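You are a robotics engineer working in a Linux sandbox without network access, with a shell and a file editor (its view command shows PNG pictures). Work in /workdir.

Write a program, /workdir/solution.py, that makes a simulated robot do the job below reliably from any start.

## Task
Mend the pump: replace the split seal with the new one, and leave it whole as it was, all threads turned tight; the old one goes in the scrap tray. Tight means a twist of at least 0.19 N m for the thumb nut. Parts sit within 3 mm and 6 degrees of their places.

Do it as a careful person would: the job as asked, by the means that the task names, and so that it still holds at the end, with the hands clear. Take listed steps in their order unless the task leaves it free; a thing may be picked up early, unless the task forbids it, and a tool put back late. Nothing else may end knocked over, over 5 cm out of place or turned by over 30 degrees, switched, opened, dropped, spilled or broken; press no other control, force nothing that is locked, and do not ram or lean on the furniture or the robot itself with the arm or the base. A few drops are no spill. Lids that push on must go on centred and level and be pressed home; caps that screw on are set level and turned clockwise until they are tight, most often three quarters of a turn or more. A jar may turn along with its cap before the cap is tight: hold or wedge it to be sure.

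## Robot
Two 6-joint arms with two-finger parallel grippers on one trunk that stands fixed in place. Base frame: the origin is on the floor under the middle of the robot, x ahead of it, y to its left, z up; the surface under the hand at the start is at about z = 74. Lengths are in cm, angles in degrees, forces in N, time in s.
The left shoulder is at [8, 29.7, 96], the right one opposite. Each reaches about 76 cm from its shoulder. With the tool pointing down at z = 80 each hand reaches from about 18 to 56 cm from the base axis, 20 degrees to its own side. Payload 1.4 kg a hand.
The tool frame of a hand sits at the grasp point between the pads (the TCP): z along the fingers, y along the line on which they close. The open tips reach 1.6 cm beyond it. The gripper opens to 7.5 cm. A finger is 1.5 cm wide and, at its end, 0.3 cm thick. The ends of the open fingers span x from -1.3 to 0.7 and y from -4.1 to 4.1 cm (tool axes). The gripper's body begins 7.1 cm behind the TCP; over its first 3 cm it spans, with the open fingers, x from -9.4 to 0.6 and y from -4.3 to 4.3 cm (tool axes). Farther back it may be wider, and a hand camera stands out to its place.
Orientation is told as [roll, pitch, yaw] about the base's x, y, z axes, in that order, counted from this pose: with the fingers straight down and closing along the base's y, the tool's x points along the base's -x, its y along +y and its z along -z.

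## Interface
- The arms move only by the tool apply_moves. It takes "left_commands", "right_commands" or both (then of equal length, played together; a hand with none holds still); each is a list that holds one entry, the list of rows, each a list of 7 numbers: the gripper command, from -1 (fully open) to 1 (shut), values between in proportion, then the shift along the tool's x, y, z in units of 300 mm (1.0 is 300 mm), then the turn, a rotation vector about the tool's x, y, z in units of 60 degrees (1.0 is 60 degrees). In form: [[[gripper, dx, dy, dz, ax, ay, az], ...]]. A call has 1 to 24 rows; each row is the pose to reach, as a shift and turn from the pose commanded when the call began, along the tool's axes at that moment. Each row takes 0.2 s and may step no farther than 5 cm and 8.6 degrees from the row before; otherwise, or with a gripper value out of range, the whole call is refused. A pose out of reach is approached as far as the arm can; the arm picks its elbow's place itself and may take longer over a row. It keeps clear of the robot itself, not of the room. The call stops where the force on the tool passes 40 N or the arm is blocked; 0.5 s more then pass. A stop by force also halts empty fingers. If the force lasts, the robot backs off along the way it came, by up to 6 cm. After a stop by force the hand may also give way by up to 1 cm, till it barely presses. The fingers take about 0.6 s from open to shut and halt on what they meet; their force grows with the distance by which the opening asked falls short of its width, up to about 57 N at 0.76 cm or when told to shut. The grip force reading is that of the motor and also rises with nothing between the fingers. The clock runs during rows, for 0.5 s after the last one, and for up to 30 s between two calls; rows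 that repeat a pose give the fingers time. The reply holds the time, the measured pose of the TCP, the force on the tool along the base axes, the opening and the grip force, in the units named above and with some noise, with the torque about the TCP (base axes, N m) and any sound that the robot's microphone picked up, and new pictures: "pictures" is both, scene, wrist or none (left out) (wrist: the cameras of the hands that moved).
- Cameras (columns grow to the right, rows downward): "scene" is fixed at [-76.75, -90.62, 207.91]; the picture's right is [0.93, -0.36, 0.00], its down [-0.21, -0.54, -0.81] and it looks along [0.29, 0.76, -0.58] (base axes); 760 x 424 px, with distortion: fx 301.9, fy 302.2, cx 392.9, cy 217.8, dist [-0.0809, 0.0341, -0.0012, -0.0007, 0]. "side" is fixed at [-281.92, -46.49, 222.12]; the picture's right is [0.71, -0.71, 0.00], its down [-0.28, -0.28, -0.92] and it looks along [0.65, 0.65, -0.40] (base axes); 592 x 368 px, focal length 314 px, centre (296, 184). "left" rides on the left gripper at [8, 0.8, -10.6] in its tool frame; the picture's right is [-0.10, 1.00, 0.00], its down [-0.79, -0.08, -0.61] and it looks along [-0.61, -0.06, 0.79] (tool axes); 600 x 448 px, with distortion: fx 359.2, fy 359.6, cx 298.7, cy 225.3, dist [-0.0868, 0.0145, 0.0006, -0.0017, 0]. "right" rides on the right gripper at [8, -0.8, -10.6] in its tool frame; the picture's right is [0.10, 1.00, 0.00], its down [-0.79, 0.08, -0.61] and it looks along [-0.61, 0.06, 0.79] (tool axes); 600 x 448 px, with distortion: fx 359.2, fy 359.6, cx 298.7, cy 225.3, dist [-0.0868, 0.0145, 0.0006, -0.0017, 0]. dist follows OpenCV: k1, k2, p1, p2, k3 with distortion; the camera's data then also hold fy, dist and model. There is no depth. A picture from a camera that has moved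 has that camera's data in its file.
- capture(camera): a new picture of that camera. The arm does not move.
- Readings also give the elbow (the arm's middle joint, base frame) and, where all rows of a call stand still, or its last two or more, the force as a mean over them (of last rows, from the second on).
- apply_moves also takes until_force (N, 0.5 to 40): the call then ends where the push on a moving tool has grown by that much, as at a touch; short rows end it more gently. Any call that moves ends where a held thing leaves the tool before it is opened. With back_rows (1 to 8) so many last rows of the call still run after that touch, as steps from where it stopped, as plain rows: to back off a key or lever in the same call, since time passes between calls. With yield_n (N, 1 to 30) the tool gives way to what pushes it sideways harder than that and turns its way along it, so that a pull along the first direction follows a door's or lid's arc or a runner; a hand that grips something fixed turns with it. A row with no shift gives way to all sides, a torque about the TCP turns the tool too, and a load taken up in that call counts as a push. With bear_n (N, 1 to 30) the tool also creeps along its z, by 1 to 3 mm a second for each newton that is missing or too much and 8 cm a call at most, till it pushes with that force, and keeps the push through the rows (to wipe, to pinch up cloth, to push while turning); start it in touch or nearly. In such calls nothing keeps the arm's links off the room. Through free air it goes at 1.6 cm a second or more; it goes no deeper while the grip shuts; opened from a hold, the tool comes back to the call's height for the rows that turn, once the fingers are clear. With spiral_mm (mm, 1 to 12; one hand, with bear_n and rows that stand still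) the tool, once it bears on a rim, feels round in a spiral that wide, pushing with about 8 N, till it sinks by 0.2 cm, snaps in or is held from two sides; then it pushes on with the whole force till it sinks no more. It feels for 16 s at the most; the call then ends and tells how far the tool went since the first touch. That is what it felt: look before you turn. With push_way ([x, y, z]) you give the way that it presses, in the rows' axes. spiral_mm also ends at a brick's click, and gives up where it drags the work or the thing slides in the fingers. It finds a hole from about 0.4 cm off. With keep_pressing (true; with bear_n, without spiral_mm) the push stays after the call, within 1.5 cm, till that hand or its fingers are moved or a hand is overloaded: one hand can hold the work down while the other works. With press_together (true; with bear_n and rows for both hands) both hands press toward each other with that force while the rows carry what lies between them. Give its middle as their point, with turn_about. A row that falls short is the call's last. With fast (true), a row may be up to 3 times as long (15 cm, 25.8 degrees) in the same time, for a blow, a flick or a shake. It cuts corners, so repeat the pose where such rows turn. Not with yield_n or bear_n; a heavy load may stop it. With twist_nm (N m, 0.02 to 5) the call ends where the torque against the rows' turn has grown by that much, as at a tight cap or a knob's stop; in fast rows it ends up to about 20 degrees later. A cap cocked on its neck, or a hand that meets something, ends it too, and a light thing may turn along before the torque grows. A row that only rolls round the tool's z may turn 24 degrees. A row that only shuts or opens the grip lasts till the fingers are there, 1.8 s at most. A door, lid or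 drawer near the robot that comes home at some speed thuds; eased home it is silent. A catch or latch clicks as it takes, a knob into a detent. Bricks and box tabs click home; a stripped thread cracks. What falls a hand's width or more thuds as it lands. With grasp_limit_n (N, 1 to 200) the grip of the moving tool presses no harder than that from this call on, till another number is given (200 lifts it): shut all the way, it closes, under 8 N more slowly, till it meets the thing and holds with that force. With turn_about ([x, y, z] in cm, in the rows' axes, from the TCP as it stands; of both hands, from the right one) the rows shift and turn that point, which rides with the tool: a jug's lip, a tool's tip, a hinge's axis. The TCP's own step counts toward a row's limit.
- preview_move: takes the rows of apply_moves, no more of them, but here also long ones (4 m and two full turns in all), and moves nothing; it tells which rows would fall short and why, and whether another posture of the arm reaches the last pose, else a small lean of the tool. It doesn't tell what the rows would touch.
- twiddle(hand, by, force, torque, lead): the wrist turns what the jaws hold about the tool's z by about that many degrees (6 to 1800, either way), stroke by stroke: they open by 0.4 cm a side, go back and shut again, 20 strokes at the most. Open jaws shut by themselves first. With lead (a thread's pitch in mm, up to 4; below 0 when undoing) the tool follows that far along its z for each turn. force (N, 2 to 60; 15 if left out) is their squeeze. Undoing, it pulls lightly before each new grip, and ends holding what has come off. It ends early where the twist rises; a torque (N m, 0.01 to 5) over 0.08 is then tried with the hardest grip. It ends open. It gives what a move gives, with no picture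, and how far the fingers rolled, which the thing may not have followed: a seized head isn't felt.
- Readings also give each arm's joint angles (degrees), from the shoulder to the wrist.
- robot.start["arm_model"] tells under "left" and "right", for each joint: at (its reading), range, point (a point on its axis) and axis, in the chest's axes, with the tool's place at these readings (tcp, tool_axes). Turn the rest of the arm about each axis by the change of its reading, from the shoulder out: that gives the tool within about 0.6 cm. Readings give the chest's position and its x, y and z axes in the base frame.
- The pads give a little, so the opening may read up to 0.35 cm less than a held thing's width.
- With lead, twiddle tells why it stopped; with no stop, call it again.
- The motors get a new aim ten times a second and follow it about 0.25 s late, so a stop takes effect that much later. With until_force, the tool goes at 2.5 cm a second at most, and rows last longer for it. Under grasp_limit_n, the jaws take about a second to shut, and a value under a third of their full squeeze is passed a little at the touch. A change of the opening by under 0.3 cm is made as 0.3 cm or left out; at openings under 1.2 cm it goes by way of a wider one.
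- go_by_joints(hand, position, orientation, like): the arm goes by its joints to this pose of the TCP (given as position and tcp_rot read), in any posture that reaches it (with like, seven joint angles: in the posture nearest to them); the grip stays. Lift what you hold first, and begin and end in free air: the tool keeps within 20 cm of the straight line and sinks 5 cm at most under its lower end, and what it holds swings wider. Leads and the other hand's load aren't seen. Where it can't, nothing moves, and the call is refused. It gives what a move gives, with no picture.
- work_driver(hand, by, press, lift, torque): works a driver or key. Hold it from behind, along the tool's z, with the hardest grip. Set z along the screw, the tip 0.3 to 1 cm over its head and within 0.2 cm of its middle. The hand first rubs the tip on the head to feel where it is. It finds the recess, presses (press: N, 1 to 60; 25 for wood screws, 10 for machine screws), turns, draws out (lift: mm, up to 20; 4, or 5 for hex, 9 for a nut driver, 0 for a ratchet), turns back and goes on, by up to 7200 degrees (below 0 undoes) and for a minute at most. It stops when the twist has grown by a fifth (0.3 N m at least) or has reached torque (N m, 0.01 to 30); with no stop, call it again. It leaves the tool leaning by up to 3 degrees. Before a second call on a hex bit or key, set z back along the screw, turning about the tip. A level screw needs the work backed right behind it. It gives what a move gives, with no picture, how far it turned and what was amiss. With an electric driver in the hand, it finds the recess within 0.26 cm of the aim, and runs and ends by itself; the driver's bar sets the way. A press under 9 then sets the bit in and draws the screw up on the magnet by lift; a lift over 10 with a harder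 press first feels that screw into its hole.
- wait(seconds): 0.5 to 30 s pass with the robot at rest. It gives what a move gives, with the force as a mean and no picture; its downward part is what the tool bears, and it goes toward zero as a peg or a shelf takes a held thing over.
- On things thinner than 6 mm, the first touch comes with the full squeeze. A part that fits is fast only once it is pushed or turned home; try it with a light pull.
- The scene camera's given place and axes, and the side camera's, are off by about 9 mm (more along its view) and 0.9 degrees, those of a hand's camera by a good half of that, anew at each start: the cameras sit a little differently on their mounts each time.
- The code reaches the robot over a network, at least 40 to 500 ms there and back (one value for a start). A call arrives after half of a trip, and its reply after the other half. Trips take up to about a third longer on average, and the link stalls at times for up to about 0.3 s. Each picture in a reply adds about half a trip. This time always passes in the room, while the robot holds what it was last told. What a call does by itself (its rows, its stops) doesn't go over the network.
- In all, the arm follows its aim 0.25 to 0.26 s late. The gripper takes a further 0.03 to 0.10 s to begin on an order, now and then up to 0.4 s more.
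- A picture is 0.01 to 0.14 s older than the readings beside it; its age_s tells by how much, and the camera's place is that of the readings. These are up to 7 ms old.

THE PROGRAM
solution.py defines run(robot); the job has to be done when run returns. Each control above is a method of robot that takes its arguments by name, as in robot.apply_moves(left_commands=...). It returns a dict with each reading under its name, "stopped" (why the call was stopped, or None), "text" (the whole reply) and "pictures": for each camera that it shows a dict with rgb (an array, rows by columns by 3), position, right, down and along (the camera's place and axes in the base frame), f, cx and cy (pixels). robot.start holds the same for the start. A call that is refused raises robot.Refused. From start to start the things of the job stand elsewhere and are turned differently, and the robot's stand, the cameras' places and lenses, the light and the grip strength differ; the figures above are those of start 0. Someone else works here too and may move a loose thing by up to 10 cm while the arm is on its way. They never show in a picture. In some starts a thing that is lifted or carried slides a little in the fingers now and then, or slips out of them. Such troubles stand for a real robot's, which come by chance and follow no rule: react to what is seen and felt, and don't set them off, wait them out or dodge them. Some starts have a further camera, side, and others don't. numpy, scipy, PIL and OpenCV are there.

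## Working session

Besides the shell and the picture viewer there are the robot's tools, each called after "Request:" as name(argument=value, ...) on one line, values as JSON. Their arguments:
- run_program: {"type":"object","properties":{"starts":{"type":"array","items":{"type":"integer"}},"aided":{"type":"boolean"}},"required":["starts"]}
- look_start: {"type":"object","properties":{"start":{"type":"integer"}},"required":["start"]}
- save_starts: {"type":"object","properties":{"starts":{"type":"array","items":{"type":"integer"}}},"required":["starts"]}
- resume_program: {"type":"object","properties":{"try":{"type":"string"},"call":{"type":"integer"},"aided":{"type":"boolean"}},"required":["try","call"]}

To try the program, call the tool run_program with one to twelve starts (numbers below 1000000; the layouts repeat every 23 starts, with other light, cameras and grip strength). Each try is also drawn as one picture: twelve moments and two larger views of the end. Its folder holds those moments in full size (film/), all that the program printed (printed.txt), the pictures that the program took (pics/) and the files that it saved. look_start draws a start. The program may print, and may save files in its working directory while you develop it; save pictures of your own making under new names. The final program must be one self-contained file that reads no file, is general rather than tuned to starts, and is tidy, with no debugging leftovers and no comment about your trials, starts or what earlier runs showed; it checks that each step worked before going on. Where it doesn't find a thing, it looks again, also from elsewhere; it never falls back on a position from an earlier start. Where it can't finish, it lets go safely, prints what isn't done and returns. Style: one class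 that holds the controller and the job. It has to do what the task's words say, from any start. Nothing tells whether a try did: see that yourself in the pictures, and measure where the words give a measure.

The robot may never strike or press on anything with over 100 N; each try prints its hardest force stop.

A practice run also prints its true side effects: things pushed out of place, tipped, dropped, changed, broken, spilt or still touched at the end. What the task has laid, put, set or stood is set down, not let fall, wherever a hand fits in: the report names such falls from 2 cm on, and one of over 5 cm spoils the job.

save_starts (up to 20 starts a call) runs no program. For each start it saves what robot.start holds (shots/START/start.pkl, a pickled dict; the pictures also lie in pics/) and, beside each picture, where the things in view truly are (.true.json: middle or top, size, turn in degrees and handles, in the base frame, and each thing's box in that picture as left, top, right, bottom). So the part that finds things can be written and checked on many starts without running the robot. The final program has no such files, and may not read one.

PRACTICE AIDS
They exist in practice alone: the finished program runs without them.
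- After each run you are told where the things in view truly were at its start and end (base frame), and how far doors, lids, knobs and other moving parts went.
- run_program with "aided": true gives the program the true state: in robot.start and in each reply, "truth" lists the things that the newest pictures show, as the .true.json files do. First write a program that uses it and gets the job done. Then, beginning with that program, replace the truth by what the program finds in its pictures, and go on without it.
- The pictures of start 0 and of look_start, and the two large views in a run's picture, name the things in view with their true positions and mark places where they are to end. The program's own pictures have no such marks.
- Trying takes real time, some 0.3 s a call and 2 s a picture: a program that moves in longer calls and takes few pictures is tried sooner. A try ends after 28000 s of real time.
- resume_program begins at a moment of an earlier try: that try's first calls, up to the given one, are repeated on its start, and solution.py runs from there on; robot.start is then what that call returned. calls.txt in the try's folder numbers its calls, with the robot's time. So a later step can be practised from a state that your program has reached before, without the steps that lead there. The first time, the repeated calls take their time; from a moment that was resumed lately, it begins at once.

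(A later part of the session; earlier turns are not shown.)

```bash
cd /workdir && cat dev/p2_ctl.py | head -330
```

```text
# ---------------------------------------------------------------- the job

WORKPLACE = (41.0, 12.0, 74.8)  # where the search for the pump begins, at the height of the board
BOARD = np.array([16.0, 34.0])  # from the pump to the board's edges; the leaflet rises behind the far one
OPEN = 7.5
PITCH, THREAD = 0.125, 0.75  # a nut's rise in one turn, and until it is free
TIGHT = 0.38  # N m as read, of which about 0.05 is the wrist's friction
STROKE = 1.8  # how far the piston may rise before the cylinder comes along
SPIGOT_TOP, ROD_TOP = 5.0, 15.4
TILT = 20  # of the fingers from the vertical, so that the gripper's body clears the pump
SEAL_HOLD = 4.85  # the opening that holds a seal and leaves it nearly round
ASKEW = 18  # a seal that leans more than this lies across the spigot and cannot be pressed level
SEAL_TILT, SEAL_Y = 22.5, -0.5  # with this tilt and the pads this far ahead the hand passes both studs
PAD = np.array([-0.1, 0, 0.95])  # the middle of the pads' ends, in the tool frame
TIP = np.array([0.55, 0, 1.58])  # the fingers' lowest corner
ATTEMPTS = 10  # at each step of the job
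ELBOW_UP = np.array([0, 30, 90, 50, 90, 0.0])


class Setback(Exception):
    """A step went wrong in a way that another attempt may mend."""


def make_part(name, shape, seat=(0, 0, 0), width=0.0, pad=0.0, spot=(0, 0), weight=0.0, colour=None, place='pump'):
    """A part that is width wide where the pads take it, pad above its foot, and is laid aside near spot.

    Its place is 'pump' (seated), 'loose' (on the pump, not seated), 'hand', 'board', 'tray' or None (unknown).
    """
    return Record(name=name, shape=shape, seat=frame(seat), pose=frame(seat), width=width, pad=pad, spot=spot,
                  weight=weight, colour=colour, place=place)


def waypoint(angles, opening=None, push=0.0):
    """Joint angles, the jaws' opening, and an upward force through the pads (N)."""
    return Record(angles=angles, opening=opening, push=push)


def grasp_at(point, yaw, tilt=TILT):
    return frame(point, attitude(yaw, tilt)) @ frame(-PAD)


class PumpMender:
    """Drives the arms, keeps track of where the hands and the parts are, and mends the pump."""

    def __init__(self, robot):
        self.robot, self.readings = robot, robot.start
        self.arms = {name: self.make_arm(name) for name in ('left', 'right')}
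        self.arm = self.arms['right']
        self.bench, self.jolts = frame(WORKPLACE), 0
        self.nuts = [make_part(f'{name} nut', NUT, (0, side * STUD_Y, 12.6), 2.6, 1.1, (-9, 24 + 3 * side))
                     for name, side in (('left', 1), ('right', -1))]
        self.yoke = make_part('yoke', YOKE, (0, 0, 11.6), 3.3, 1.0, (1, 17), 0.4)
        self.barrel = make_part('cylinder', BARREL, (0, 0, 4.2), 1.2, 10.1, (-8, 13), 2.8)
        self.old_seal = make_part('old seal', SEAL, (0, 0, 3.2), 5.1, 0.95, (-10, -8), colour='orange')
        self.new_seal = make_part('new seal', SEAL, (0, 0, 3.2), 5.1, 0.95, (-2, -14), colour='blue', place=None)
        self.tray = make_part('scrap tray', TRAY, colour='red', place=None)
        self.parts = [*self.nuts, self.yoke, self.barrel, self.old_seal, self.new_seal, self.tray]

    def make_arm(self, name):
        model, chest = self.readings['arm_model'][name], np.array(self.readings['chest position'])
        axes = np.array(model['axis'])[JOINTS]
        tool = frame(chest + model['tcp'], Rotation.from_matrix(np.transpose(model['tool_axes'])).as_matrix())
        chain = Record(at=np.array(model['at'])[JOINTS], range=np.array(model['range'])[JOINTS], tool=tool,
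                       points=chest + np.array(model['point'])[JOINTS], axes=axes / norm(axes, axis=1)[:, None])
        chain.range[2, 0] = 20  # the elbow is kept bent
        arm = Record(name=name, motors=chain, chain=chain, angles=chain.at, load=np.zeros(6), doubt=np.full(6, 0.2),
                     travel=0.0, sightings=[], opening=OPEN, held=None, grip=None, match=0.0, burden=0.0)
        self.update(arm)
        arm.command = arm.angles
        arm.given_mount = arm.mount = inv(arm.read) @ picture_pose(self.readings['pictures'][name])
        return arm

    # ------------------------------------------------------------ where the hand is

    def update(self, arm):
        """Takes in an arm's newest readings. motors is the robot's own model of it, and chain the corrected one."""
        roll, pitch, yaw = self.readings[f'{arm.name}_tcp_rot']
        read = frame(self.readings[f'{arm.name}_position'], attitude(yaw, -pitch, roll))
        angles, _ = inverse(arm.motors, read, np.array(self.readings[f'{arm.name}_joint angles'])[JOINTS], -20)
        arm.travel += norm(angles - arm.angles)
        arm.read = forward(arm.chain, angles)[0] @ inv(forward(arm.motors, angles)[0]) @ read
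        arm.angles, arm.width = angles, self.readings[f'{arm.name}_gripper_width']

    def set_zeros(self, tool):
        """Corrects the arm's model by the joint errors that best explain how the hand is seen to be turned."""
        arm = self.arm
        sources = forward(arm.chain, arm.angles)[1] @ JOINT_ERRORS
        cov = sources @ sources.T + spread(10, 10, 0.7, 0.5, 0.5, 2.5)
        zeros = JOINT_ERRORS @ sources.T @ np.linalg.solve(cov, gap(self.bench @ tool, arm.read))
        self.note('zeros', zeros)
        arm.chain = Record(**{**vars(arm.chain), 'at': arm.chain.at - zeros})
        self.update(arm)

    def error_sources(self, arm, angles):
        """How each lasting error (bench, joint zeros, camera mount) at its usual size shifts the tool."""
        tool, jacobian = forward(arm.chain, angles)
        return np.hstack([lever(tool[:3, 3] - self.bench[:3, 3]) * (1, 1, 0.5, 0.2, 0.2, 2),
                          jacobian * (0.5, 0.7, 0.7, 2, 2, 2), 0.4 * lever((0, 0, 0), tool[:3, :3])[:, 3:]])

    def error(self, arm, angles):
        """The step from the read to the true tool pose and its covariance, in the base frame.

        It is a regression on the sightings of the pump, in which near postures and recent ones count most.
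        The pump stands loose, so each jolt may have slid it a little, and the bench frame with it.
        """
        older = sorted(arm.sightings[:-2], key=lambda s: norm(s.angles - angles) + 0.01 * (arm.travel - s.travel))
        known = arm.sightings[-2:] + older[:12]
        jolts = np.array([self.jolts, *(s.jolts for s in known)])
        postures = np.array([angles, *(s.angles for s in known)])
        travels = np.array([arm.travel + norm(angles - arm.angles), *(s.travel for s in known)])
        sources = np.vstack([self.error_sources(arm, angles), *(s.sources for s in known)])
        near = np.exp(-0.5 * (norm(postures[:, None] - postures, axis=2) / 25) ** 2)
        recent = np.exp(-np.abs(travels[:, None] - travels) / 8)
        slides = sources[:, [0, 1, 5]] * (0.06, 0.06, 0.3)
        cov = (sources @ sources.T + slides @ slides.T * np.kron(np.minimum.outer(jolts, jolts), np.ones((6, 6)))
               + np.kron(near, spread(0.12, 0.12, 0.12, 0.35, 0.35, 0.35))
               + np.kron(recent, spread(0.05, 0.05, 0.05, 0.15, 0.15, 0.15)))
        if not known:
            return np.zeros(6), cov
        gain = np.linalg.solve(cov[6:, 6:] + block_diag(*(s.noise for s in known)), cov[6:, :6]).T
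        return gain @ np.concatenate([s.step for s in known]), cov[:6, :6] - gain @ cov[6:, :6]

    def tool(self):
        """The true pose of the working hand."""
        return inv(self.bench) @ nudged(self.arm.read, self.error(self.arm, self.arm.angles)[0])

    def pad(self):
        return carry(self.tool(), PAD)

    def held_pose(self):
        return self.tool() @ self.arm.grip

    def aim(self, goal, exact=True):
        """The joint angles that have to be read for the hand to truly be at goal."""
        arm, goal = self.arm, self.bench @ goal
        angles, _ = inverse(arm.chain, goal, ELBOW_UP, 1.5)
        angles, miss = inverse(arm.chain, nudged(goal, -self.error(arm, angles)[0]), angles, 1.5)
        if norm(miss[:3]) > 0.6 and exact or norm(miss[:3]) > 3 or norm(miss[3:]) > (8 if exact else 25):
            raise Setback('a pose is out of reach')
        return angles

    def reaches(self, goal, arm=None):
        arm, goal = arm or self.arm, self.bench @ goal
        angles, miss = inverse(arm.chain, goal, ELBOW_UP, 5)
        if norm(miss) < 10:
            angles, miss = inverse(arm.chain, nudged(goal, -self.error(arm, angles)[0]), angles, 5)
        off_trunk = norm(carry(goal, [(8, 0, -10.6), (-4.4, 0, -22)])[:, :2], axis=1).min()  # camera and wrist
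        return norm(miss) < 0.1 and 28 < angles[2] < 137 and off_trunk > 26

    def bearing(self, point, arm=None):
        """The heading from an arm's shoulder to a point."""
        x, y = point[:2] - carry(inv(self.bench), (arm or self.arm).chain.points[0])[:2]
        return np.degrees(np.arctan2(y, x))

    # ------------------------------------------------------------ moving

    def follow(self, path, touching=False, **options):
        """Plays a path of waypoints with the working arm and tells whether it got through.

        A joint stays put until its command is a dead band away from it, so the command leads each joint by
        that much the way it is to go. The joints are springs, so a push is made by leading them further.
        """
        arm, longest = self.arm, (14, 25) if options.get('fast') else (4.8, 8.4)
        target = arm.angles + arm.load
        lead, run, rows = np.zeros(6), np.zeros(6), []
        last = start = forward(arm.motors, arm.command)[0]
        for point in path:
            tool, jacobian = forward(arm.chain, point.angles)
            rise = (lever(tool[:3, :3] @ PAD) @ jacobian)[2]
            arm.load = np.degrees(rise) / 100 * (point.push + arm.burden) / STIFFNESS
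            change, target = point.angles + arm.load - target, point.angles + arm.load
            run = np.where(np.abs(change) > 0.02, np.where(run * change > 0, run, 0) + change, run)
            lead = np.clip(lead + 14 * change, -1, 1)
            arm.command = np.clip(target + lead * dead_band(arm.chain, point.angles), *arm.chain.range.T)
            arm.opening = arm.opening if point.opening is None else point.opening
            step = gap(forward(arm.motors, arm.command)[0], last)
            count = 1 + int(max(norm(step[:3]) / longest[0], norm(step[3:]) / longest[1]))
            for _ in range(count):
                last = nudged(last, step / count)
                rows.append((last, arm.opening))
        before = arm.angles
        for first in range(0, len(rows), 24):
            shifts = [(gap(inv(start) @ pose, np.eye(4)), opening) for pose, opening in rows[first:first + 24]]
            if not self.send([[1 - 2 * opening / OPEN, *(shift / (30, 30, 30, 60, 60, 60)).round(6).tolist()]
                              for shift, opening in shifts], options):
                return False
            start = rows[first:first + 24][-1][0]
        arm.doubt = arm.doubt + 3e-4 * norm(arm.angles - before)
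        if not touching:
            self.learn_sag(run)
        return True

    def send(self, rows, options):
        """Makes one call. An early end is a setback, unless the fingers merely came off what they had touched."""
        arm = self.arm
        try:
            self.readings = self.robot.apply_moves(**{f'{arm.name}_commands': [rows]}, pictures='none', **options)
            reason = self.readings['stopped'] or 'out of reach' in self.readings['text'] and 'a pose was out of reach'
        except self.robot.Refused as refusal:
            reason = f'a move was refused: {refusal}'
        self.update(arm)
        if reason:
            arm.command, arm.load, arm.doubt = arm.angles, np.zeros(6), np.ones(6)
            self.jolts += 4
        if arm.held and arm.width < 0.75 * arm.held.width:
            self.lose_held()
        if reason and (arm.held or 'left the tool' not in reason):
            raise Setback(reason)
        return not reason

    def lose_held(self):
        arm, part = self.arm, self.arm.held
        part.pose, part.place, arm.held, arm.burden = self.held_pose(), None, None, 0.0
        raise Setback(f'the {part.name} slipped out of the fingers')

    def learn_sag(self, run):
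        """In free air a joint that has just run far lies a dead band behind its command; the rest is sag."""
        arm = self.arm
        band, sliding = dead_band(arm.chain, arm.angles), np.abs(run) > 1
        slack, gain = arm.command - arm.load - arm.angles, sliding * arm.doubt / (arm.doubt + 0.04)
        slack = slack - gain * (slack - np.sign(run) * band)
        arm.command = arm.angles + arm.load + np.clip(slack, -band - 0.5, band + 0.5)
        arm.doubt = (1 - gain) * arm.doubt

    def move(self, *goals, pace=3.0, touching=False, **how):
        """Goes through the goals in straight lines, by pace cm a row; all but the last may be missed a little."""
        chain, path, angles = self.arm.chain, [], self.arm.angles
        for goal in goals:
            last, end = forward(chain, angles)[0], forward(chain, self.aim(goal, goal is goals[-1]))[0]
            step = 2 * gap(between(last, end, 0.5), last)
            count = 1 + int(max(norm(step[:3]) / pace, norm(step[3:]) / min(7, 5 * pace)))
            for k in range(1, count + 1):
                angles, _ = inverse(chain, between(last, end, k / count), angles, 1.5)
                path.append(waypoint(angles, **how))
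        if not self.follow(path + path[-1:], touching):
            self.move(goals[-1], pace=pace, touching=touching, **how)

    def rise(self, height, pace=1.5, touching=False):
        """Lifts the hand straight up, or as nearly as it reaches."""
        angles = self.aim(raised(self.tool(), height), False)
        read = forward(self.arm.chain, angles)[0]
        self.move(inv(self.bench) @ nudged(read, self.error(self.arm, angles)[0]), pace=pace, touching=touching)

    def press(self, goal, force):
        """Pushes down on what the hand touches at goal."""
        self.follow([waypoint(self.aim(goal), push=-force)] * 3, touching=True)

    def flow(self, point):
        """How each joint shifts a point of the tool and turns the tool, for a degree."""
        tool, jacobian = forward(self.arm.chain, self.arm.angles)
        return lever((0, 0, 0), self.bench[:3, :3].T) @ lever(tool[:3, :3] @ point) @ jacobian

    def by_shoulder(self, rise, point=PAD):
        """Joint angles that raise a point of the tool. One joint alone follows a known arc, whatever its friction."""
        return self.arm.angles + np.eye(6)[1] * rise / self.flow(point)[2, 1]

    def by_wrist(self, shift, turn=0.0, point=PAD):
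        """Joint angles that shift a point of the tool sideways and turn it. The wrist makes the finest steps."""
        return self.arm.angles + np.r_[0, 0, 0, np.linalg.solve(self.flow(point)[[0, 1, 5], 3:], np.r_[shift, turn])]

    def trim(self, angles):
        """Makes a fine step in free air; what the joints miss it by is put down to sag."""
        self.follow([waypoint(angles)] * 2, touching=True)
        self.arm.command = self.arm.command - np.clip(0.5 * (angles - self.arm.angles), -0.3, 0.3)

    def set_jaws(self, opening):
        self.follow([waypoint(self.arm.angles, opening)] * 2, touching=True)

    def travel(self, goal, **how):
        """Goes to a pose over whatever stands in the way."""
        here, arm = self.tool(), self.arm
        points = hand_points(max(arm.width, how.get('opening', 0)))
        if arm.held:
            points = np.vstack([points, carry(arm.grip, footprint(arm.held.shape))])
        step = 2 * gap(between(here, goal, 0.5), here)
        if norm(step[:2]) < 1.2 and norm(step[3:]) < 8:
            return self.move(goal, pace=2, **how)
        shares = np.linspace(0, 1, 3 + int(norm(step[:2]) + norm(step[3:]) / 4))[1:-1]
        obstacles = BLOCK + self.shapes('pump', 'loose', 'board')
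        top = max(here[2, 3], goal[2, 3])
        for height in [None, *np.arange(top, top + 20, 1.5)]:
            start, end = (pose if height is None else raised(pose, height - pose[2, 3]) for pose in (here, goal))
            swept = np.vstack([carry(between(start, end, share), points) for share in shares])
            if min(clearance(swept, solid) for solid in obstacles) > 1.5:
                break
        return self.move(*([] if height is None else [start, end]), goal, pace=4, **how)

    def park(self):
        """Lifts the working hand and draws it back to its own side."""
        side = 1 if self.arm.name == 'left' else -1
        self.travel(inv(self.bench) @ frame((27, 37 * side, 99), attitude(0, 10)))

    def use(self, arm):
        if arm is not self.arm:
            self.park()
            self.arm = arm
            self.find_pump()

    # ------------------------------------------------------------ seeing

    def shapes(self, *places, but=None):
        return [solid for part in self.parts if part.place in places and part is not but
                for solid in placed(part.shape, part.pose)]

    def shape_of(self, part):
        """A part's shape; the jaws narrow a seal along its y."""
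        squashed = part is self.arm.held and part.shape is SEAL and self.arm.width < 5.02
        return placed(SEAL, np.diag([1, self.arm.width / 5.2, 1, 1])) if squashed else part.shape

    def held_shape(self):
        return placed(self.shape_of(self.arm.held), self.held_pose()) if self.arm.held else []

    def others(self, part):
        """Everything that may hide a part."""
        held = [] if part is self.arm.held else self.held_shape()
        return BLOCK + self.shapes('pump', 'loose', 'board', but=part) + held

    def snapshot(self):
        """Takes a picture. The first good one with open jaws tells where the camera sits on the hand."""
        arm = self.arm
        view = make_view(self.robot.capture(camera=arm.name)['pictures'][arm.name])
        if arm.mount is arm.given_mount:
            mount, quality = fit_mount(view, arm.given_mount, arm.width)
            arm.mount = mount if quality > 0.7 else arm.mount
        mask_hand(view, arm.mount, arm.width)
        view.pose = self.tool() @ arm.mount
        return view
```

```bash
cd /workdir && cat dev/p2_ctl.py | tail -n +331
```

```text
    def look(self, at_pump=False):
        """Takes a picture and, where it shows the pump, learns from it where the hand truly is."""
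        view = self.snapshot()
        if self.register(view, least=60 if at_pump else 150) or not at_pump:
            return view
        self.jolts += 10
        if not self.register(view, 6):
            # Under load the arm bends and the pump tips, which holds for this picture only.
            fit = self.fit_shape(view, BLOCK + self.shapes('pump'), np.eye(4), spread(0.4, 0.4, 0.3, 2, 2, 2),
                                 self.shapes('loose', 'board') + self.held_shape())
            self.note('strained', np.r_[gap(fit.pose, np.eye(4)), fit.quality])
            if fit.count >= 150:
                if fit.quality < 0.35:
                    raise Setback('the pump is not where it was')
                view.pose = inv(fit.pose) @ view.pose
        return view

    def register(self, view, doubt=2, least=150, guess=None):
        """Fits the pump's model to a picture and, if at least that many edge points show, keeps it as a sighting."""
        arm, tool = self.arm, self.bench @ (self.tool() if guess is None else guess)
        shape, others = BLOCK + self.shapes('pump'), self.shapes('loose', 'board') + self.held_shape()
        prior = doubt * self.error(arm, arm.angles)[1]
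        fit = fit_edges(view, lambda eye: seen_edges(shape, eye, others),
                        lambda step: inv(nudged(tool, step) @ arm.mount) @ self.bench, prior)
        if fit.count < least or fit.quality < 0.38:
            return False
        noise = inv(inv(fit.cov) - 0.99 * inv(prior))
        step = gap(nudged(tool, noise @ inv(fit.cov) @ fit.step), arm.read)
        arm.sightings.append(Record(angles=arm.angles, travel=arm.travel, jolts=self.jolts, step=step, noise=noise,
                                    sources=self.error_sources(arm, arm.angles)))
        view.pose = self.tool() @ arm.mount
        return True

    def fit_shape(self, view, shape, pose, prior, others=(), face=None):
        """Fits a shape near pose; the fit gets the pose found. face is the colour of a seal's upper face."""
        def trust(step):
            if face is None:
                return 1.0
            points = carry(nudged(pose, step) @ shape[0].at, contour(2.2, 1.0)[:, :3])
            for solid in others:
                points = points[~hidden(points, view.pose[:3, 3], solid)]
            return min(1.0, colour_share(view, face, points) / 0.8)

        near = placed(others, inv(pose))
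        fit = fit_edges(view, lambda eye: seen_edges(shape, eye, near),
                        lambda step: inv(view.pose) @ nudged(pose, step), prior, trust)
        fit.pose = nudged(pose, fit.step)
        return fit

    def fit_part(self, view, part, pose, prior):
        face = part.colour if part.shape is SEAL else None
        return self.fit_shape(view, self.shape_of(part), pose, prior, self.others(part), face)

    def with_stroke(self, rise):
        """How the cylinder hangs below the hand if the held piston has risen that far in it."""
        grip = self.arm.grip
        return grip @ frame((0, 0, carry(inv(grip), PAD)[2] - self.barrel.pad - rise))

    def look_at_held(self, at_pump=False):
        """Looks how the held part sits in the fingers and returns its pose."""
        def fit_near(grip, *sigmas):
            pose = tool @ grip
            about_pads = lever(pose[:3, 3] - carry(tool, PAD), tool[:3, :3])
            return self.fit_part(view, part, pose, about_pads @ spread(*sigmas) @ about_pads.T)

        view, arm, part = self.look(at_pump), self.arm, self.arm.held
        tool = view.pose @ inv(arm.mount)
        fit = fit_near(arm.grip, 0.12, 0.08, 0.12, 1.5, 2.5, 1.5)
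        if part is self.barrel:
            fit = max(fit, *(fit_near(self.with_stroke(rise), 0.12, 0.08, 0.25, 1.5, 2.5, 1.5)
                             for rise in np.linspace(0, STROKE, 4)), key=lambda fit: fit.quality)
        if fit.quality < arm.match - 0.08:
            for turn in (0, -20, 20, -40, 40) if part.shape is SEAL else (0, -15, 15):
                other = fit_near(frame(PAD, rot((0, turn, 0))) @ frame(-PAD) @ arm.grip, 0.5, 0.1, 0.5, 2, 7, 2)
                fit = other if other.quality > fit.quality + 0.06 else fit
        if part.shape is SEAL and fit.quality < 0.2:
            self.lose_held()
        if fit.quality > 0.3:
            arm.grip, arm.match = inv(tool) @ fit.pose, (arm.match + fit.quality) / 2
        self.note('held', np.r_[gap(tool @ arm.grip, np.eye(4)), fit.quality])
        return tool @ arm.grip

    def height_on_pump(self, part, height, doubt=0.25):
        """Looks how high a part sits on its stud or spigot, expecting it at about height. A seal may lie cocked."""
        def merit(fit):
            sunk = is_seal and carry(fit.pose, contour(2.6, 0)[:, :3])[:, 2].min() < part.seat[2, 3] - 0.2
            return fit.quality - 0.15 * sunk

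        view, is_seal = self.look(True), part.shape is SEAL
        guess, prior = frame((*part.seat[:2, 3], height)), spread(0.08, 0.08, doubt, *[2 + 3 * is_seal] * 2, 1)
        guesses = [guess]
        if is_seal:
            guesses += [part.seat, *(raised(guess, rise) @ frame(axes=rot((tilt, 0, 0)))
                                     for rise, tilt in ((0, 10), (0, -10), (-0.6, 0), (-0.6, 10), (-0.6, -10)))]
        fit = max((self.fit_part(view, part, pose, prior) for pose in guesses), key=merit)
        self.note(part.name, np.r_[gap(fit.pose, np.eye(4)), fit.quality])
        if fit.quality > 0.35 + 0.1 * is_seal:
            part.pose = fit.pose if is_seal else raised(guess, fit.step[2])
        else:
            part.place = None
            if not self.spot_on_pump(part, view, 0.42):
                raise Setback(f'the {part.name} is not seen on the pump')
        return part.pose[2, 3]

    def locate(self, part, view, doubt):
        """Looks for a part on the board, about doubt from where it was."""
        prior = spread(doubt, doubt, min(doubt, 0.4), 0.7, 0.7, 10 * doubt)
        fit = self.fit_part(view, part, part.pose, prior)
        if fit.quality < 0.5:
            poses = [raised(part.pose, rise) for rise in (-doubt, doubt)]
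            poses += [part.pose @ frame(axes=rot((0, 0, 90)))] * (part is self.tray)
            fit = max(fit, *(self.fit_part(view, part, pose, prior) for pose in poses), key=lambda fit: fit.quality)
        self.note('locate ' + part.name, np.r_[gap(fit.pose, np.eye(4)), fit.quality, fit.count])
        if fit.quality < 0.38 or fit.count < 25:
            part.place = None
            raise Setback(f'the {part.name} is not where it was')
        part.pose = frame(fit.pose[:3, 3], rot((0, 0, yaw_of(fit.pose))))

    def views_of(self, point):
        """Takes pictures of a point from several sides, and then of the rest of the board."""
        rest = sorted(np.mgrid[-8:9:16, -24:25:16].reshape(2, -1).T, key=lambda other: norm(other - point[:2]))
        sides = [(point, turn) for turn in (0, -45, 45, -80)] + [(other, turn) for turn in (0, -50) for other in rest]
        for target, turn in sides:
            yaw = self.bearing(target) + turn
            poses = (grasp_at((*target[:2], 22) - back * ahead(yaw), yaw) for back in (11, 17, 23))
            pose = next(filter(self.reaches, poses), None)
            if pose is not None:
                self.travel(pose, **({} if self.arm.held else {'opening': OPEN}))
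                yield self.snapshot()

    def spot_pump(self, view, colour):
        """The hand's pose about the pump, as a picture shows it, or None. At first the hand may be turned far off."""
        camera, shape, best = view.pose, BLOCK + self.shapes('pump'), (0.48, None)
        turns = sorted(product((0, -5, 5, -10, 10, -15, 15), (0, -6, 6)), key=norm)
        for pitch, roll in turns if colour and not self.arm.sightings else turns[:1]:
            view.pose = camera @ frame(axes=rot((pitch, 0, roll)))
            poses = places_by_colour(view, colour, 3.8, (0, -10, 10)) if colour else \
                places_by_edges(view, shape, (0, -12, 12, -24, 24), [])
            for pose in (pose for pose in poses if norm(pose[:2, 3]) < 45):
                fit = self.fit_shape(view, shape, pose, spread(1, 1, 0.7, 2, 2, 3))
                if fit.count > 250 and fit.quality > best[0]:
                    self.note('pump', np.r_[gap(fit.pose, np.eye(4)), fit.quality, fit.count, pitch, roll])
                    best = (fit.quality, inv(fit.pose) @ view.pose @ inv(self.arm.mount))
            if best[0] > 0.55:
                break
        return best[1]

    def find_pump(self):
        """Looks for the pump and, unless it stands where it stood, sets the bench frame by it."""
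        arm, known = self.arm, any(arm.sightings for arm in self.arms.values())
        colour = next((part.colour for part in self.parts if part.colour and part.place == 'pump'), None)
        for count, view in enumerate(self.views_of(np.zeros(2))):
            if arm.mount is arm.given_mount and count < 3:
                continue
            if arm.sightings and self.register(view, 5):
                return
            tool = self.spot_pump(view, colour if count < 5 else None)
            if tool is None:
                continue
            if not arm.sightings:
                self.set_zeros(tool)
            pump = self.tool() @ inv(tool)
            if arm.sightings or not known or norm(pump[:2, 3]) > 4:
                shift = frame(carry(pump, (0, 0, 4)) * (1, 1, 0), rot((0, 0, yaw_of(pump))))
                self.bench = self.bench @ shift
                for part in self.parts:
                    if part.place not in ('pump', 'loose'):
                        part.pose = inv(shift) @ part.pose
            if self.register(view, guess=tool):
                return
        raise Setback('the pump was not found')

    def find(self, part):
        """Looks for a part, first where it was seen last. What looks like it is checked from another side."""
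        for view in self.views_of(part.pose[:2, 3]):
            self.register(view, 4)
            if self.spot_on_pump(part, view):
                return
            if self.spot_on_board(part, view):
                for other in islice(self.views_of(part.pose[:2, 3]), 8):
                    if norm(other.pose[:3, 3] - view.pose[:3, 3]) > 6 and part.place:
                        self.register(other, 4)
                        with suppress(Setback):
                            return self.locate(part, other, 0.8)
                        part.place = 'board'
                part.place = None
        raise Setback(f'the {part.name} was not found')

    def spot_on_board(self, part, view):
        others = self.others(part)
        yaws = range(0, 180, 12) if part is self.yoke else (0, 30, 60, 90, 120, 150) if part is self.tray else [0]
        poses = places_by_colour(view, part.colour, part.shape[0].ends[1] / 2, yaws) if part.colour else \
            places_by_edges(view, part.shape, yaws, others)
        fits = [self.fit_part(view, part, pose, spread(0.8, 0.8, 0.5, 1, 1, 8)) for pose in poses
                if all(np.abs(pose[:2, 3]) < BOARD + 6) and min(clearance(pose[None, :3, 3], s) for s in others) > 0.8]
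        best = max((fit for fit in fits if fit.count > 50), key=lambda fit: fit.quality, default=None)
        self.note('spot ' + part.name, np.r_[gap(best.pose, np.eye(4)), best.quality, best.count] if best else [])
        if best and best.quality > 0.48:
            part.pose, part.place = frame(best.pose[:3, 3], rot((0, 0, yaw_of(best.pose)))), 'board'
        return part.place is not None

    def spot_on_pump(self, part, view, least=0.5):
        """Looks whether a lost part has dropped onto its stud or spigot; a seal may lie askew across the spigot."""
        near = part.shape is SEAL or norm(part.pose[:2, 3] - part.seat[:2, 3]) < 4
        if part is self.tray or not near or part is self.new_seal and self.old_seal.place in ('pump', 'loose'):
            return False
        fits = [self.fit_part(view, part, raised(part.seat, rise), spread(0.1, 0.1, 0.4, 3, 3, 1))
                for rise in (0, 0.8, 1.6, 2.4)]
        if part.shape is SEAL:
            poses = [frame(aside * ahead(yaw) + (0, 0, 4.9), rot(tilt * ahead(yaw + 90))) @ frame((0, 0, -0.5))
                     for aside, tilt in ((0.2, 20), (0.7, 29), (1.2, 29)) for yaw in range(0, 360, 45)]
            poses += [part.pose] * bool(norm(part.pose[:3, 3] - (0, 0, 4.4)) < 2)
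            fits += [self.fit_part(view, part, pose, spread(0.3, 0.3, 0.3, 6, 6, 1)) for pose in poses]
        best = max(fits, key=lambda fit: fit.quality * (fit.count > 60))
        self.note('on pump ' + part.name, np.r_[gap(best.pose, np.eye(4)), best.quality, best.count])
        if best.quality > least and best.count > 60:
            part.pose, part.place = best.pose, 'loose'
        return part.place is not None
```

```bash
cd /workdir && head -330 dev/p3_job.py
```

```text
    def note(self, tag, values):
        pass

    # ------------------------------------------------------------ taking from the board and setting down

    def grasp_for(self, part, pose, yaw, tilt):
        """The pose that takes a part: a seal so that it fits between the studs, the yoke so that it hides little."""
        forward_by = 0.3 if part.shape is SEAL else -0.5 if part is self.yoke else 0
        return grasp_at(pose[:3, 3] + forward_by * ahead(yaw) + (0, 0, part.pad), yaw, tilt)

    def approach_for(self, part, pose, arm, tilt, margin=0.1):
        """The heading from which an arm best gets at a part that stands at pose, or None."""
        if part is self.yoke:
            yaws = yaw_of(pose) + np.array([-90, 90])
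        else:
            usual = self.bearing(pose[:2, 3], arm) if part.shape is SEAL else 0
            yaws = usual + np.array(sorted(range(-105, 106, 15), key=abs))
        obstacles, best = BLOCK + self.shapes('pump', 'loose', 'board', but=part), (margin, None)
        for yaw in yaws:
            goal = self.grasp_for(part, pose, yaw, tilt)
            points = np.vstack([carry(goal, hand_points(min(OPEN, part.width + 2.2))),
                                carry(pose, footprint(part.shape))[:None if margin > 1 else 0]])
            room = min(2.0, *(clearance(points, solid) for solid in obstacles),
                       (BOARD[0] - points[:, 0] + 0.7 * points[:, 2]).min())
            if room > best[0] and self.reaches(goal, arm) and self.reaches(raised(goal, 3), arm):
                best = (room + 0.1, yaw)
        return best[1]

    def clamp(self, part, force, opening, tolerance=0.6):
        """Shuts the jaws toward an opening and checks that they have met a part."""
        self.follow([waypoint(self.arm.angles, opening)] * 7, touching=True, grasp_limit_n=force)
        if abs(self.arm.width - part.width) > tolerance:
            self.set_jaws(min(OPEN, part.width + 1.5))
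            raise Setback(f'the {part.name} was not gripped')

    def grip(self, part):
        """Grips a part. The jaws may overshoot and squash a seal oval; then they take it anew."""
        opening = SEAL_HOLD if part.shape is SEAL else max(0, part.width - 1.5)
        for count in range(4):
            if count:
                self.set_jaws(6.0)
            self.clamp(part, 40 if part is self.barrel else 30, opening)
            if self.arm.width > opening - 0.08:
                break
        self.hold(part)

    def hold(self, part):
        arm = self.arm
        if part is not self.yoke:
            x, y = np.cross(self.tool()[:3, 1], part.pose[:3, 2]) @ part.pose[:3, :2]
            part.pose = part.pose @ frame(axes=rot((0, 0, np.degrees(np.arctan2(y, x)))))
        arm.held, arm.grip, part.place = part, inv(self.tool()) @ part.pose, 'hand'
        arm.grip[1, 3] -= (arm.grip @ (0, 0, part.pad, 1))[1]
        arm.burden, arm.match = part.weight, 0.65

    def release(self, place, opening):
        arm, part = self.arm, self.arm.held
        part.pose, part.place, arm.held, arm.burden = self.held_pose(), place, None, 0.0
        eased = self.by_shoulder(0.05)
        self.follow([waypoint(eased)] * 2 + [waypoint(eased, opening)] * 3, touching=True)

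    def pick(self, part, yaw, tilt):
        """Takes a part from the board."""
        self.travel(raised(self.grasp_for(part, part.pose, yaw, tilt), 3), opening=min(OPEN, part.width + 2.2))
        self.locate(part, self.look(), 0.8)
        for height in (1.5, 0, 0, 0):
            if part is self.yoke:
                yaw += (yaw_of(part.pose) - yaw) % 180 - 90
            self.move(raised(self.grasp_for(part, part.pose, yaw, tilt), height), pace=1.2, touching=not height)
            self.locate(part, self.look(), 0.3 if height else 0.15)
            miss = gap(self.grasp_for(part, part.pose, yaw, tilt), self.tool())[:3]
            self.note('pick', miss)
            if not height and abs(miss @ ahead(yaw)) < 0.2 and norm(miss) < 0.4 and miss[2] > -0.25:
                break
        self.grip(part)
        self.rise(2.5 + STROKE * (part is self.barrel), 1.0, touching=True)
        self.look_at_held()

    def upright(self, foot, yaw):
        """The tool pose that holds the part as upright as the hand can, with its foot at a point, heading yaw."""
        grip = self.arm.grip
        x, y, z = grip[:3, 2]
        tilt, roll = np.degrees(np.arctan2(-x, -z)), np.degrees(np.arcsin(y))
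        axes = rot(np.clip(roll, -10, 10) * ahead(yaw)) @ attitude(yaw, np.clip(tilt, 5, 40))
        if self.arm.held is self.yoke:
            axes = rot((0, 0, (yaw - yaw_of(axes @ grip[:3, :3])) % 180 - 90)) @ axes
        return frame(foot - axes @ grip[:3, 3], axes)

    def free_spot(self, part):
        """The clear place nearest to a part's usual one, and the heading from which to set it down there."""
        arm, tilt = self.arm, lean(self.upright(np.zeros(3), 0) @ np.diag([-1, 1, -1, 1]))
        taker, taker_tilt = (self.arms['right'], 30) if part is self.old_seal else (self.arms['left'], TILT)
        usual = np.add(part.spot, (0.6 * (49 - self.bench[0, 3]), 0))  # further out where the pump is near the robot
        spots = usual + np.mgrid[-20:21:2, -20:21:2].reshape(2, -1).T
        for spot in sorted(spots[(np.abs(spots) < BOARD - 4).all(1)], key=lambda spot: norm(spot - usual)):
            pose = frame((*spot, 0))
            yaw = self.approach_for(part, pose, arm, tilt, 1.5)
            if yaw is not None and self.approach_for(part, pose, taker, taker_tilt, 1.5) is not None:
                return pose[:3, 3], yaw
        raise Setback(f'there is no room for the {part.name}')

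    def set_down(self, foot, yaw, place, opening):
        """Lowers the held part from above the point foot until it stands, and lets go."""
        part, level = self.arm.held, foot[2]
        points = np.vstack([hand_points(self.arm.width), carry(self.arm.grip, footprint(part.shape))])
        foot = foot + (0, 0, max(0, level - 0.1 - carry(self.upright(foot, yaw), points)[:, 2].min()))
        self.move(self.upright(foot + (0, 0, 0.8), yaw), pace=1.2)
        if part is self.barrel:
            self.move(self.upright(foot, yaw), pace=0.5, touching=True)
            self.arm.burden, self.arm.grip = 0.0, self.with_stroke(0)
            for force in (0, 1, 2, 3):
                if self.held_pose()[2, 3] > 0.5:
                    self.move(self.upright(foot, yaw), pace=0.5, touching=True, push=-force)
        for depth in (0.4, 0.9, 1.4):
            goal = self.upright(foot - (0, 0, depth), yaw)
            self.move(goal, pace=0.5, touching=True)
            if self.tool()[2, 3] > goal[2, 3] + 0.25:
                break
        self.release(place, opening)
        part.pose = frame((*part.pose[:2, 3], level), rot((0, 0, yaw_of(part.pose))))
        self.rise(4, 2)

    def set_aside(self):
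        part = self.arm.held
        foot, yaw = self.free_spot(part)
        self.travel(self.upright(foot + (0, 0, 3.2), yaw))
        self.look_at_held()
        self.set_down(foot, yaw, 'board', min(OPEN, part.width + 1.6))
        self.locate(part, self.look(), 0.4)

    def fetch(self, part, arm):
        """Takes a part from the board, best with the given arm, else in any way so that it can be moved nearer."""
        other = self.arms['left' if arm.name == 'right' else 'right']
        tilts = (TILT, 30, 38, 10) if arm.name == 'left' else (30, 38, TILT, 10)
        for taker, tilt in [(taker, tilt) for taker in (arm, other) for tilt in tilts]:
            if self.approach_for(part, part.pose, taker, tilt) is not None:
                self.use(taker)
                yaw = self.approach_for(part, part.pose, taker, tilt)
                if yaw is not None:
                    return self.pick(part, yaw, tilt)
        part.place = None
        raise Setback(f'the {part.name} cannot be reached')

    def scrap(self):
        """Sets the held seal down in the scrap tray."""
        tray = self.tray
        for height, doubt in ((6, 1.0), (4, 0.3)):
            if tray.place is None:
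                self.find(tray)
            yaw = self.bearing(tray.pose[:2, 3])
            self.travel(self.upright(tray.pose[:3, 3] + (0, 0, height), yaw))
            self.locate(tray, self.look(), doubt)
        self.look_at_held()
        self.set_down(tray.pose[:3, 3] + (0, 0, 0.4), yaw, 'tray', 6.0)
        view, seal = self.look(), self.old_seal
        inside = carry(tray.pose, np.mgrid[-4:4:17j, -4:4:17j, 1.4:2].reshape(3, -1).T)
        self.note('in tray', [colour_share(view, seal.colour, inside)])
        if colour_share(view, seal.colour, inside) < 0.05:
            seal.place = None
            raise Setback('the old seal is not seen in the tray')

    # ------------------------------------------------------------ working on the pump

    def reach_onto(self, point, yaw, tilt, opening, heights):
        """Lowers the open hand to a point of the pump, looking on the way."""
        for height in heights:
            goal = grasp_at(np.add(point, (0, 0, height)), yaw, tilt)
            if height == heights[0]:
                self.travel(goal, opening=opening)
            else:
                self.move(goal, pace=1.2, touching=not height)
            self.look(True)

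    def line_up(self, mouth):
        """Steers the held part until its foot would land on the point mouth if the shoulder lowered it."""
        arm = self.arm
        for count in range(8):
            pose = self.look_at_held(True)
            arc = self.flow(arm.grip[:3, 3])[:3, 1]
            miss = (mouth - pose[:3, 3] - arc / arc[2] * (mouth[2] - pose[2, 3]))[:2]
            turn = -yaw_of(pose) if arm.held is self.yoke else 0.0
            self.note('line', np.r_[miss, turn, pose[2, 3] - mouth[2]])
            if norm(miss) + 0.06 * abs(turn) < 0.08 + 0.01 * count:
                return
            angles = self.by_wrist(0.8 * miss, 0.8 * turn, arm.grip[:3, 3])
            if pose[2, 3] < mouth[2] + 0.25:
                angles = self.by_shoulder(mouth[2] + 0.6 - pose[2, 3], arm.grip[:3, 3])
            self.trim(angles)

    def lower_to(self, height, push=0.0):
        """Lowers the held part's foot by the shoulder alone."""
        rise = height - self.held_pose()[2, 3]
        count = 1 + int(abs(rise) / 0.3)
        path = [waypoint(self.by_shoulder(rise * (k + 1) / count, self.arm.grip[:3, 3]), push=-push)
                for k in range(count)]
        self.follow(path + path[-1:], touching=True)

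    def start_onto(self, mouth, yaw, depth, coax=None):
        """Gets the held part onto the stud or spigot that ends at mouth, at least depth down it."""
        allowance = np.zeros(3)
        for count, offset in enumerate((0, 0, 0.15, -0.15, 0)):
            self.check_hold()
            self.move(self.upright(mouth + (0, 0, 0.9), yaw), pace=1, touching=count > 0)
            target = mouth + offset * ahead(yaw)
            self.line_up(target + allowance)
            for attempt in range(3):
                if attempt < 2 or coax is None:
                    self.lower_to(mouth[2] - depth - 0.2 - 0.3 * attempt)
                else:
                    coax()
                pose = self.look_at_held(True)
                if not attempt:
                    allowance[:2] += np.clip(0.7 * (target - pose[:3, 3])[:2], -0.12, 0.12)
                if norm(pose[:2, 3] - mouth[:2]) > 0.5 or lean(pose) > 13:
                    break
                if pose[2, 3] < mouth[2] - depth:
                    return
            self.lower_to(mouth[2] + 0.9)
        raise Setback(f'the {self.arm.held.name} does not go on')

    def sits_well(self):
        """Whether the held part sits in the fingers as the work on the pump needs it."""
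        part, hand = self.arm.held, inv(self.arm.grip)
        tilt, pad = lean(hand @ np.diag([-1, 1, -1, 1])), carry(hand, PAD)
        self.note('sits', np.r_[tilt, pad])
        if part.shape is SEAL:
            return 14 < tilt < 25 and -0.3 < pad[0] < 0.8 and 0.5 < pad[2] < 1.42 and self.arm.width > 4.55
        centred = norm(pad[:2]) < (1.3 if part is self.yoke else 0.8)
        return 12 < tilt < 28 and centred and (part is self.barrel or abs(pad[2] - part.pad) < 0.6)

    def check_hold(self):
        if not self.sits_well():
            raise Setback(f'the {self.arm.held.name} has shifted in the fingers')

    # ------------------------------------------------------------ the nuts

    def swing(self, centre):
        """The headings between which the hand can turn about an upright axis."""
        ends = []
        for side in (-10, 10):
            yaw = -20
            while abs(yaw + 20) < 100 and all(self.reaches(grasp_at(centre + (0, 0, z), yaw + side)) for z in (0, 2)):
                yaw += side
            ends.append(yaw)
        if ends[1] - ends[0] < 40:
            raise Setback('a nut is out of reach')
        return ends

    def arc(self, centre, start, end, pace, push=0.0):
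        """Waypoints that turn the hand about an upright axis, by pace degrees a row."""
        yaws = np.linspace(start, end, 1 + int(np.ceil(abs(end - start) / pace)))[1:]
        return [waypoint(self.aim(grasp_at(centre, yaw)), push=push) for yaw in yaws]

    def stroke(self, centre, start, end, force, push):
        """Opens the jaws, goes round the nut at centre to the heading start, grips it and turns it to end."""
        path = [waypoint(self.arm.angles), waypoint(self.arm.angles, 3.8)]
        path += self.arc(centre, heading(self.tool()), start, 23)
        path += [path[-1], waypoint(path[-1].angles, 1.8), *self.arc(centre, start, end, 20, push)]
        self.follow(path, touching=True, fast=True, grasp_limit_n=force)

    def reach_nut(self, nut):
        """Brings the open jaws round a nut; returns the headings between which they can turn it."""
        centre = carry(nut.pose, (0, 0, nut.pad))
        low, high = self.swing(centre)
        if norm(self.pad() - centre) > 0.8:
            self.reach_onto(centre, np.clip(0, low, high), TILT, 3.8, (3, 0))
        return low, high

    def unscrew(self, nut):
        seated = nut.seat[2, 3]
        low, high = self.swing(carry(nut.seat, (0, 0, nut.pad)))
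        for yaw in (high, (low + high) / 2, low):
            self.travel(grasp_at(carry(nut.pose, (0, 0, nut.pad + 2)), yaw), opening=3.8)
            self.look(True)
        self.move(grasp_at(carry(nut.pose, (0, 0, nut.pad)), low + 5), pace=1)
        nut.place = 'loose'
        height = self.height_on_pump(nut, nut.pose[2, 3])
        for _ in range(int(12 * 360 / (high - low))):
            centre = (*nut.seat[:2, 3], min(height, seated + THREAD) + nut.pad)
            stiff = height < seated + 0.12
            self.stroke(centre, low, high, 45 if stiff else 25, -3 if stiff else 3.5)
            self.jolts += stiff
            lifted = self.pad()[2] - nut.pad
            if lifted > STUD_TOP - 0.2 and self.arm.width > 2.2:
                nut.pose = frame(self.pad() - (0, 0, nut.pad))
            else:
                height = self.height_on_pump(nut, max(height + PITCH * (high - low) / 360, lifted - 0.2), 0.3)
            if nut.pose[2, 3] > seated + THREAD + 0.3:
                self.hold(nut)
                self.rise(2.5, 1.2, touching=True)
                if self.look_at_held(True)[2, 3] > STUD_TOP + 0.6:
                    return
                self.release('loose', 3.8)
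                height = self.height_on_pump(nut, seated + THREAD)
        raise Setback(f'the {nut.name} does not come off')

    def start_nut(self, nut):
        def coax():
            now = heading(self.tool())
            self.follow([waypoint(self.aim(self.upright(mouth - (0, 0, 0.4), turned)), push=-2)
                         for turned in np.linspace(now, now - 50, 8)], touching=True)

        mouth = np.array([*nut.seat[:2, 3], STUD_TOP])
        low, high = self.swing(mouth)
        yaw = min(max(0, low + 50), high)
        self.travel(self.upright(mouth + (0, 0, 2.5), yaw))
        self.look_at_held(True)
        self.start_onto(mouth - 0.09 * ahead(yaw), yaw, 0.35, coax)  # a held nut looks a little nearer than it is
        self.follow(self.arc(mouth + (0, 0, nut.pad - 0.6), heading(self.tool()), low, 20, -2), True, fast=True)
        self.release('loose', 3.8)
        self.height_on_pump(nut, STUD_TOP - 0.7)

    def run_down(self, nut):
        """Turns a nut down until it just meets the yoke. Further alone, it would tip the yoke."""
        low, high = self.reach_nut(nut)
        height = self.height_on_pump(nut, nut.pose[2, 3])
        for count in range(int(14 * 360 / (high - low))):
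            if height < nut.seat[2, 3] + 0.04:
                break
            turn = min(high - low, (height - nut.seat[2, 3]) / PITCH * 360)
            self.stroke((*nut.seat[:2, 3], height + nut.pad - 0.05), high, high - turn, 15, -2)
            before, height = height, self.height_on_pump(nut, height - PITCH * turn / 360)
            if height < nut.seat[2, 3] + 0.15 and height > before - 0.01:
                break
        else:
            raise Setback(f'the {nut.name} does not run down')
        nut.place, nut.pose = 'pump', nut.seat
        self.set_jaws(3.8)
        self.rise(2.5)
```

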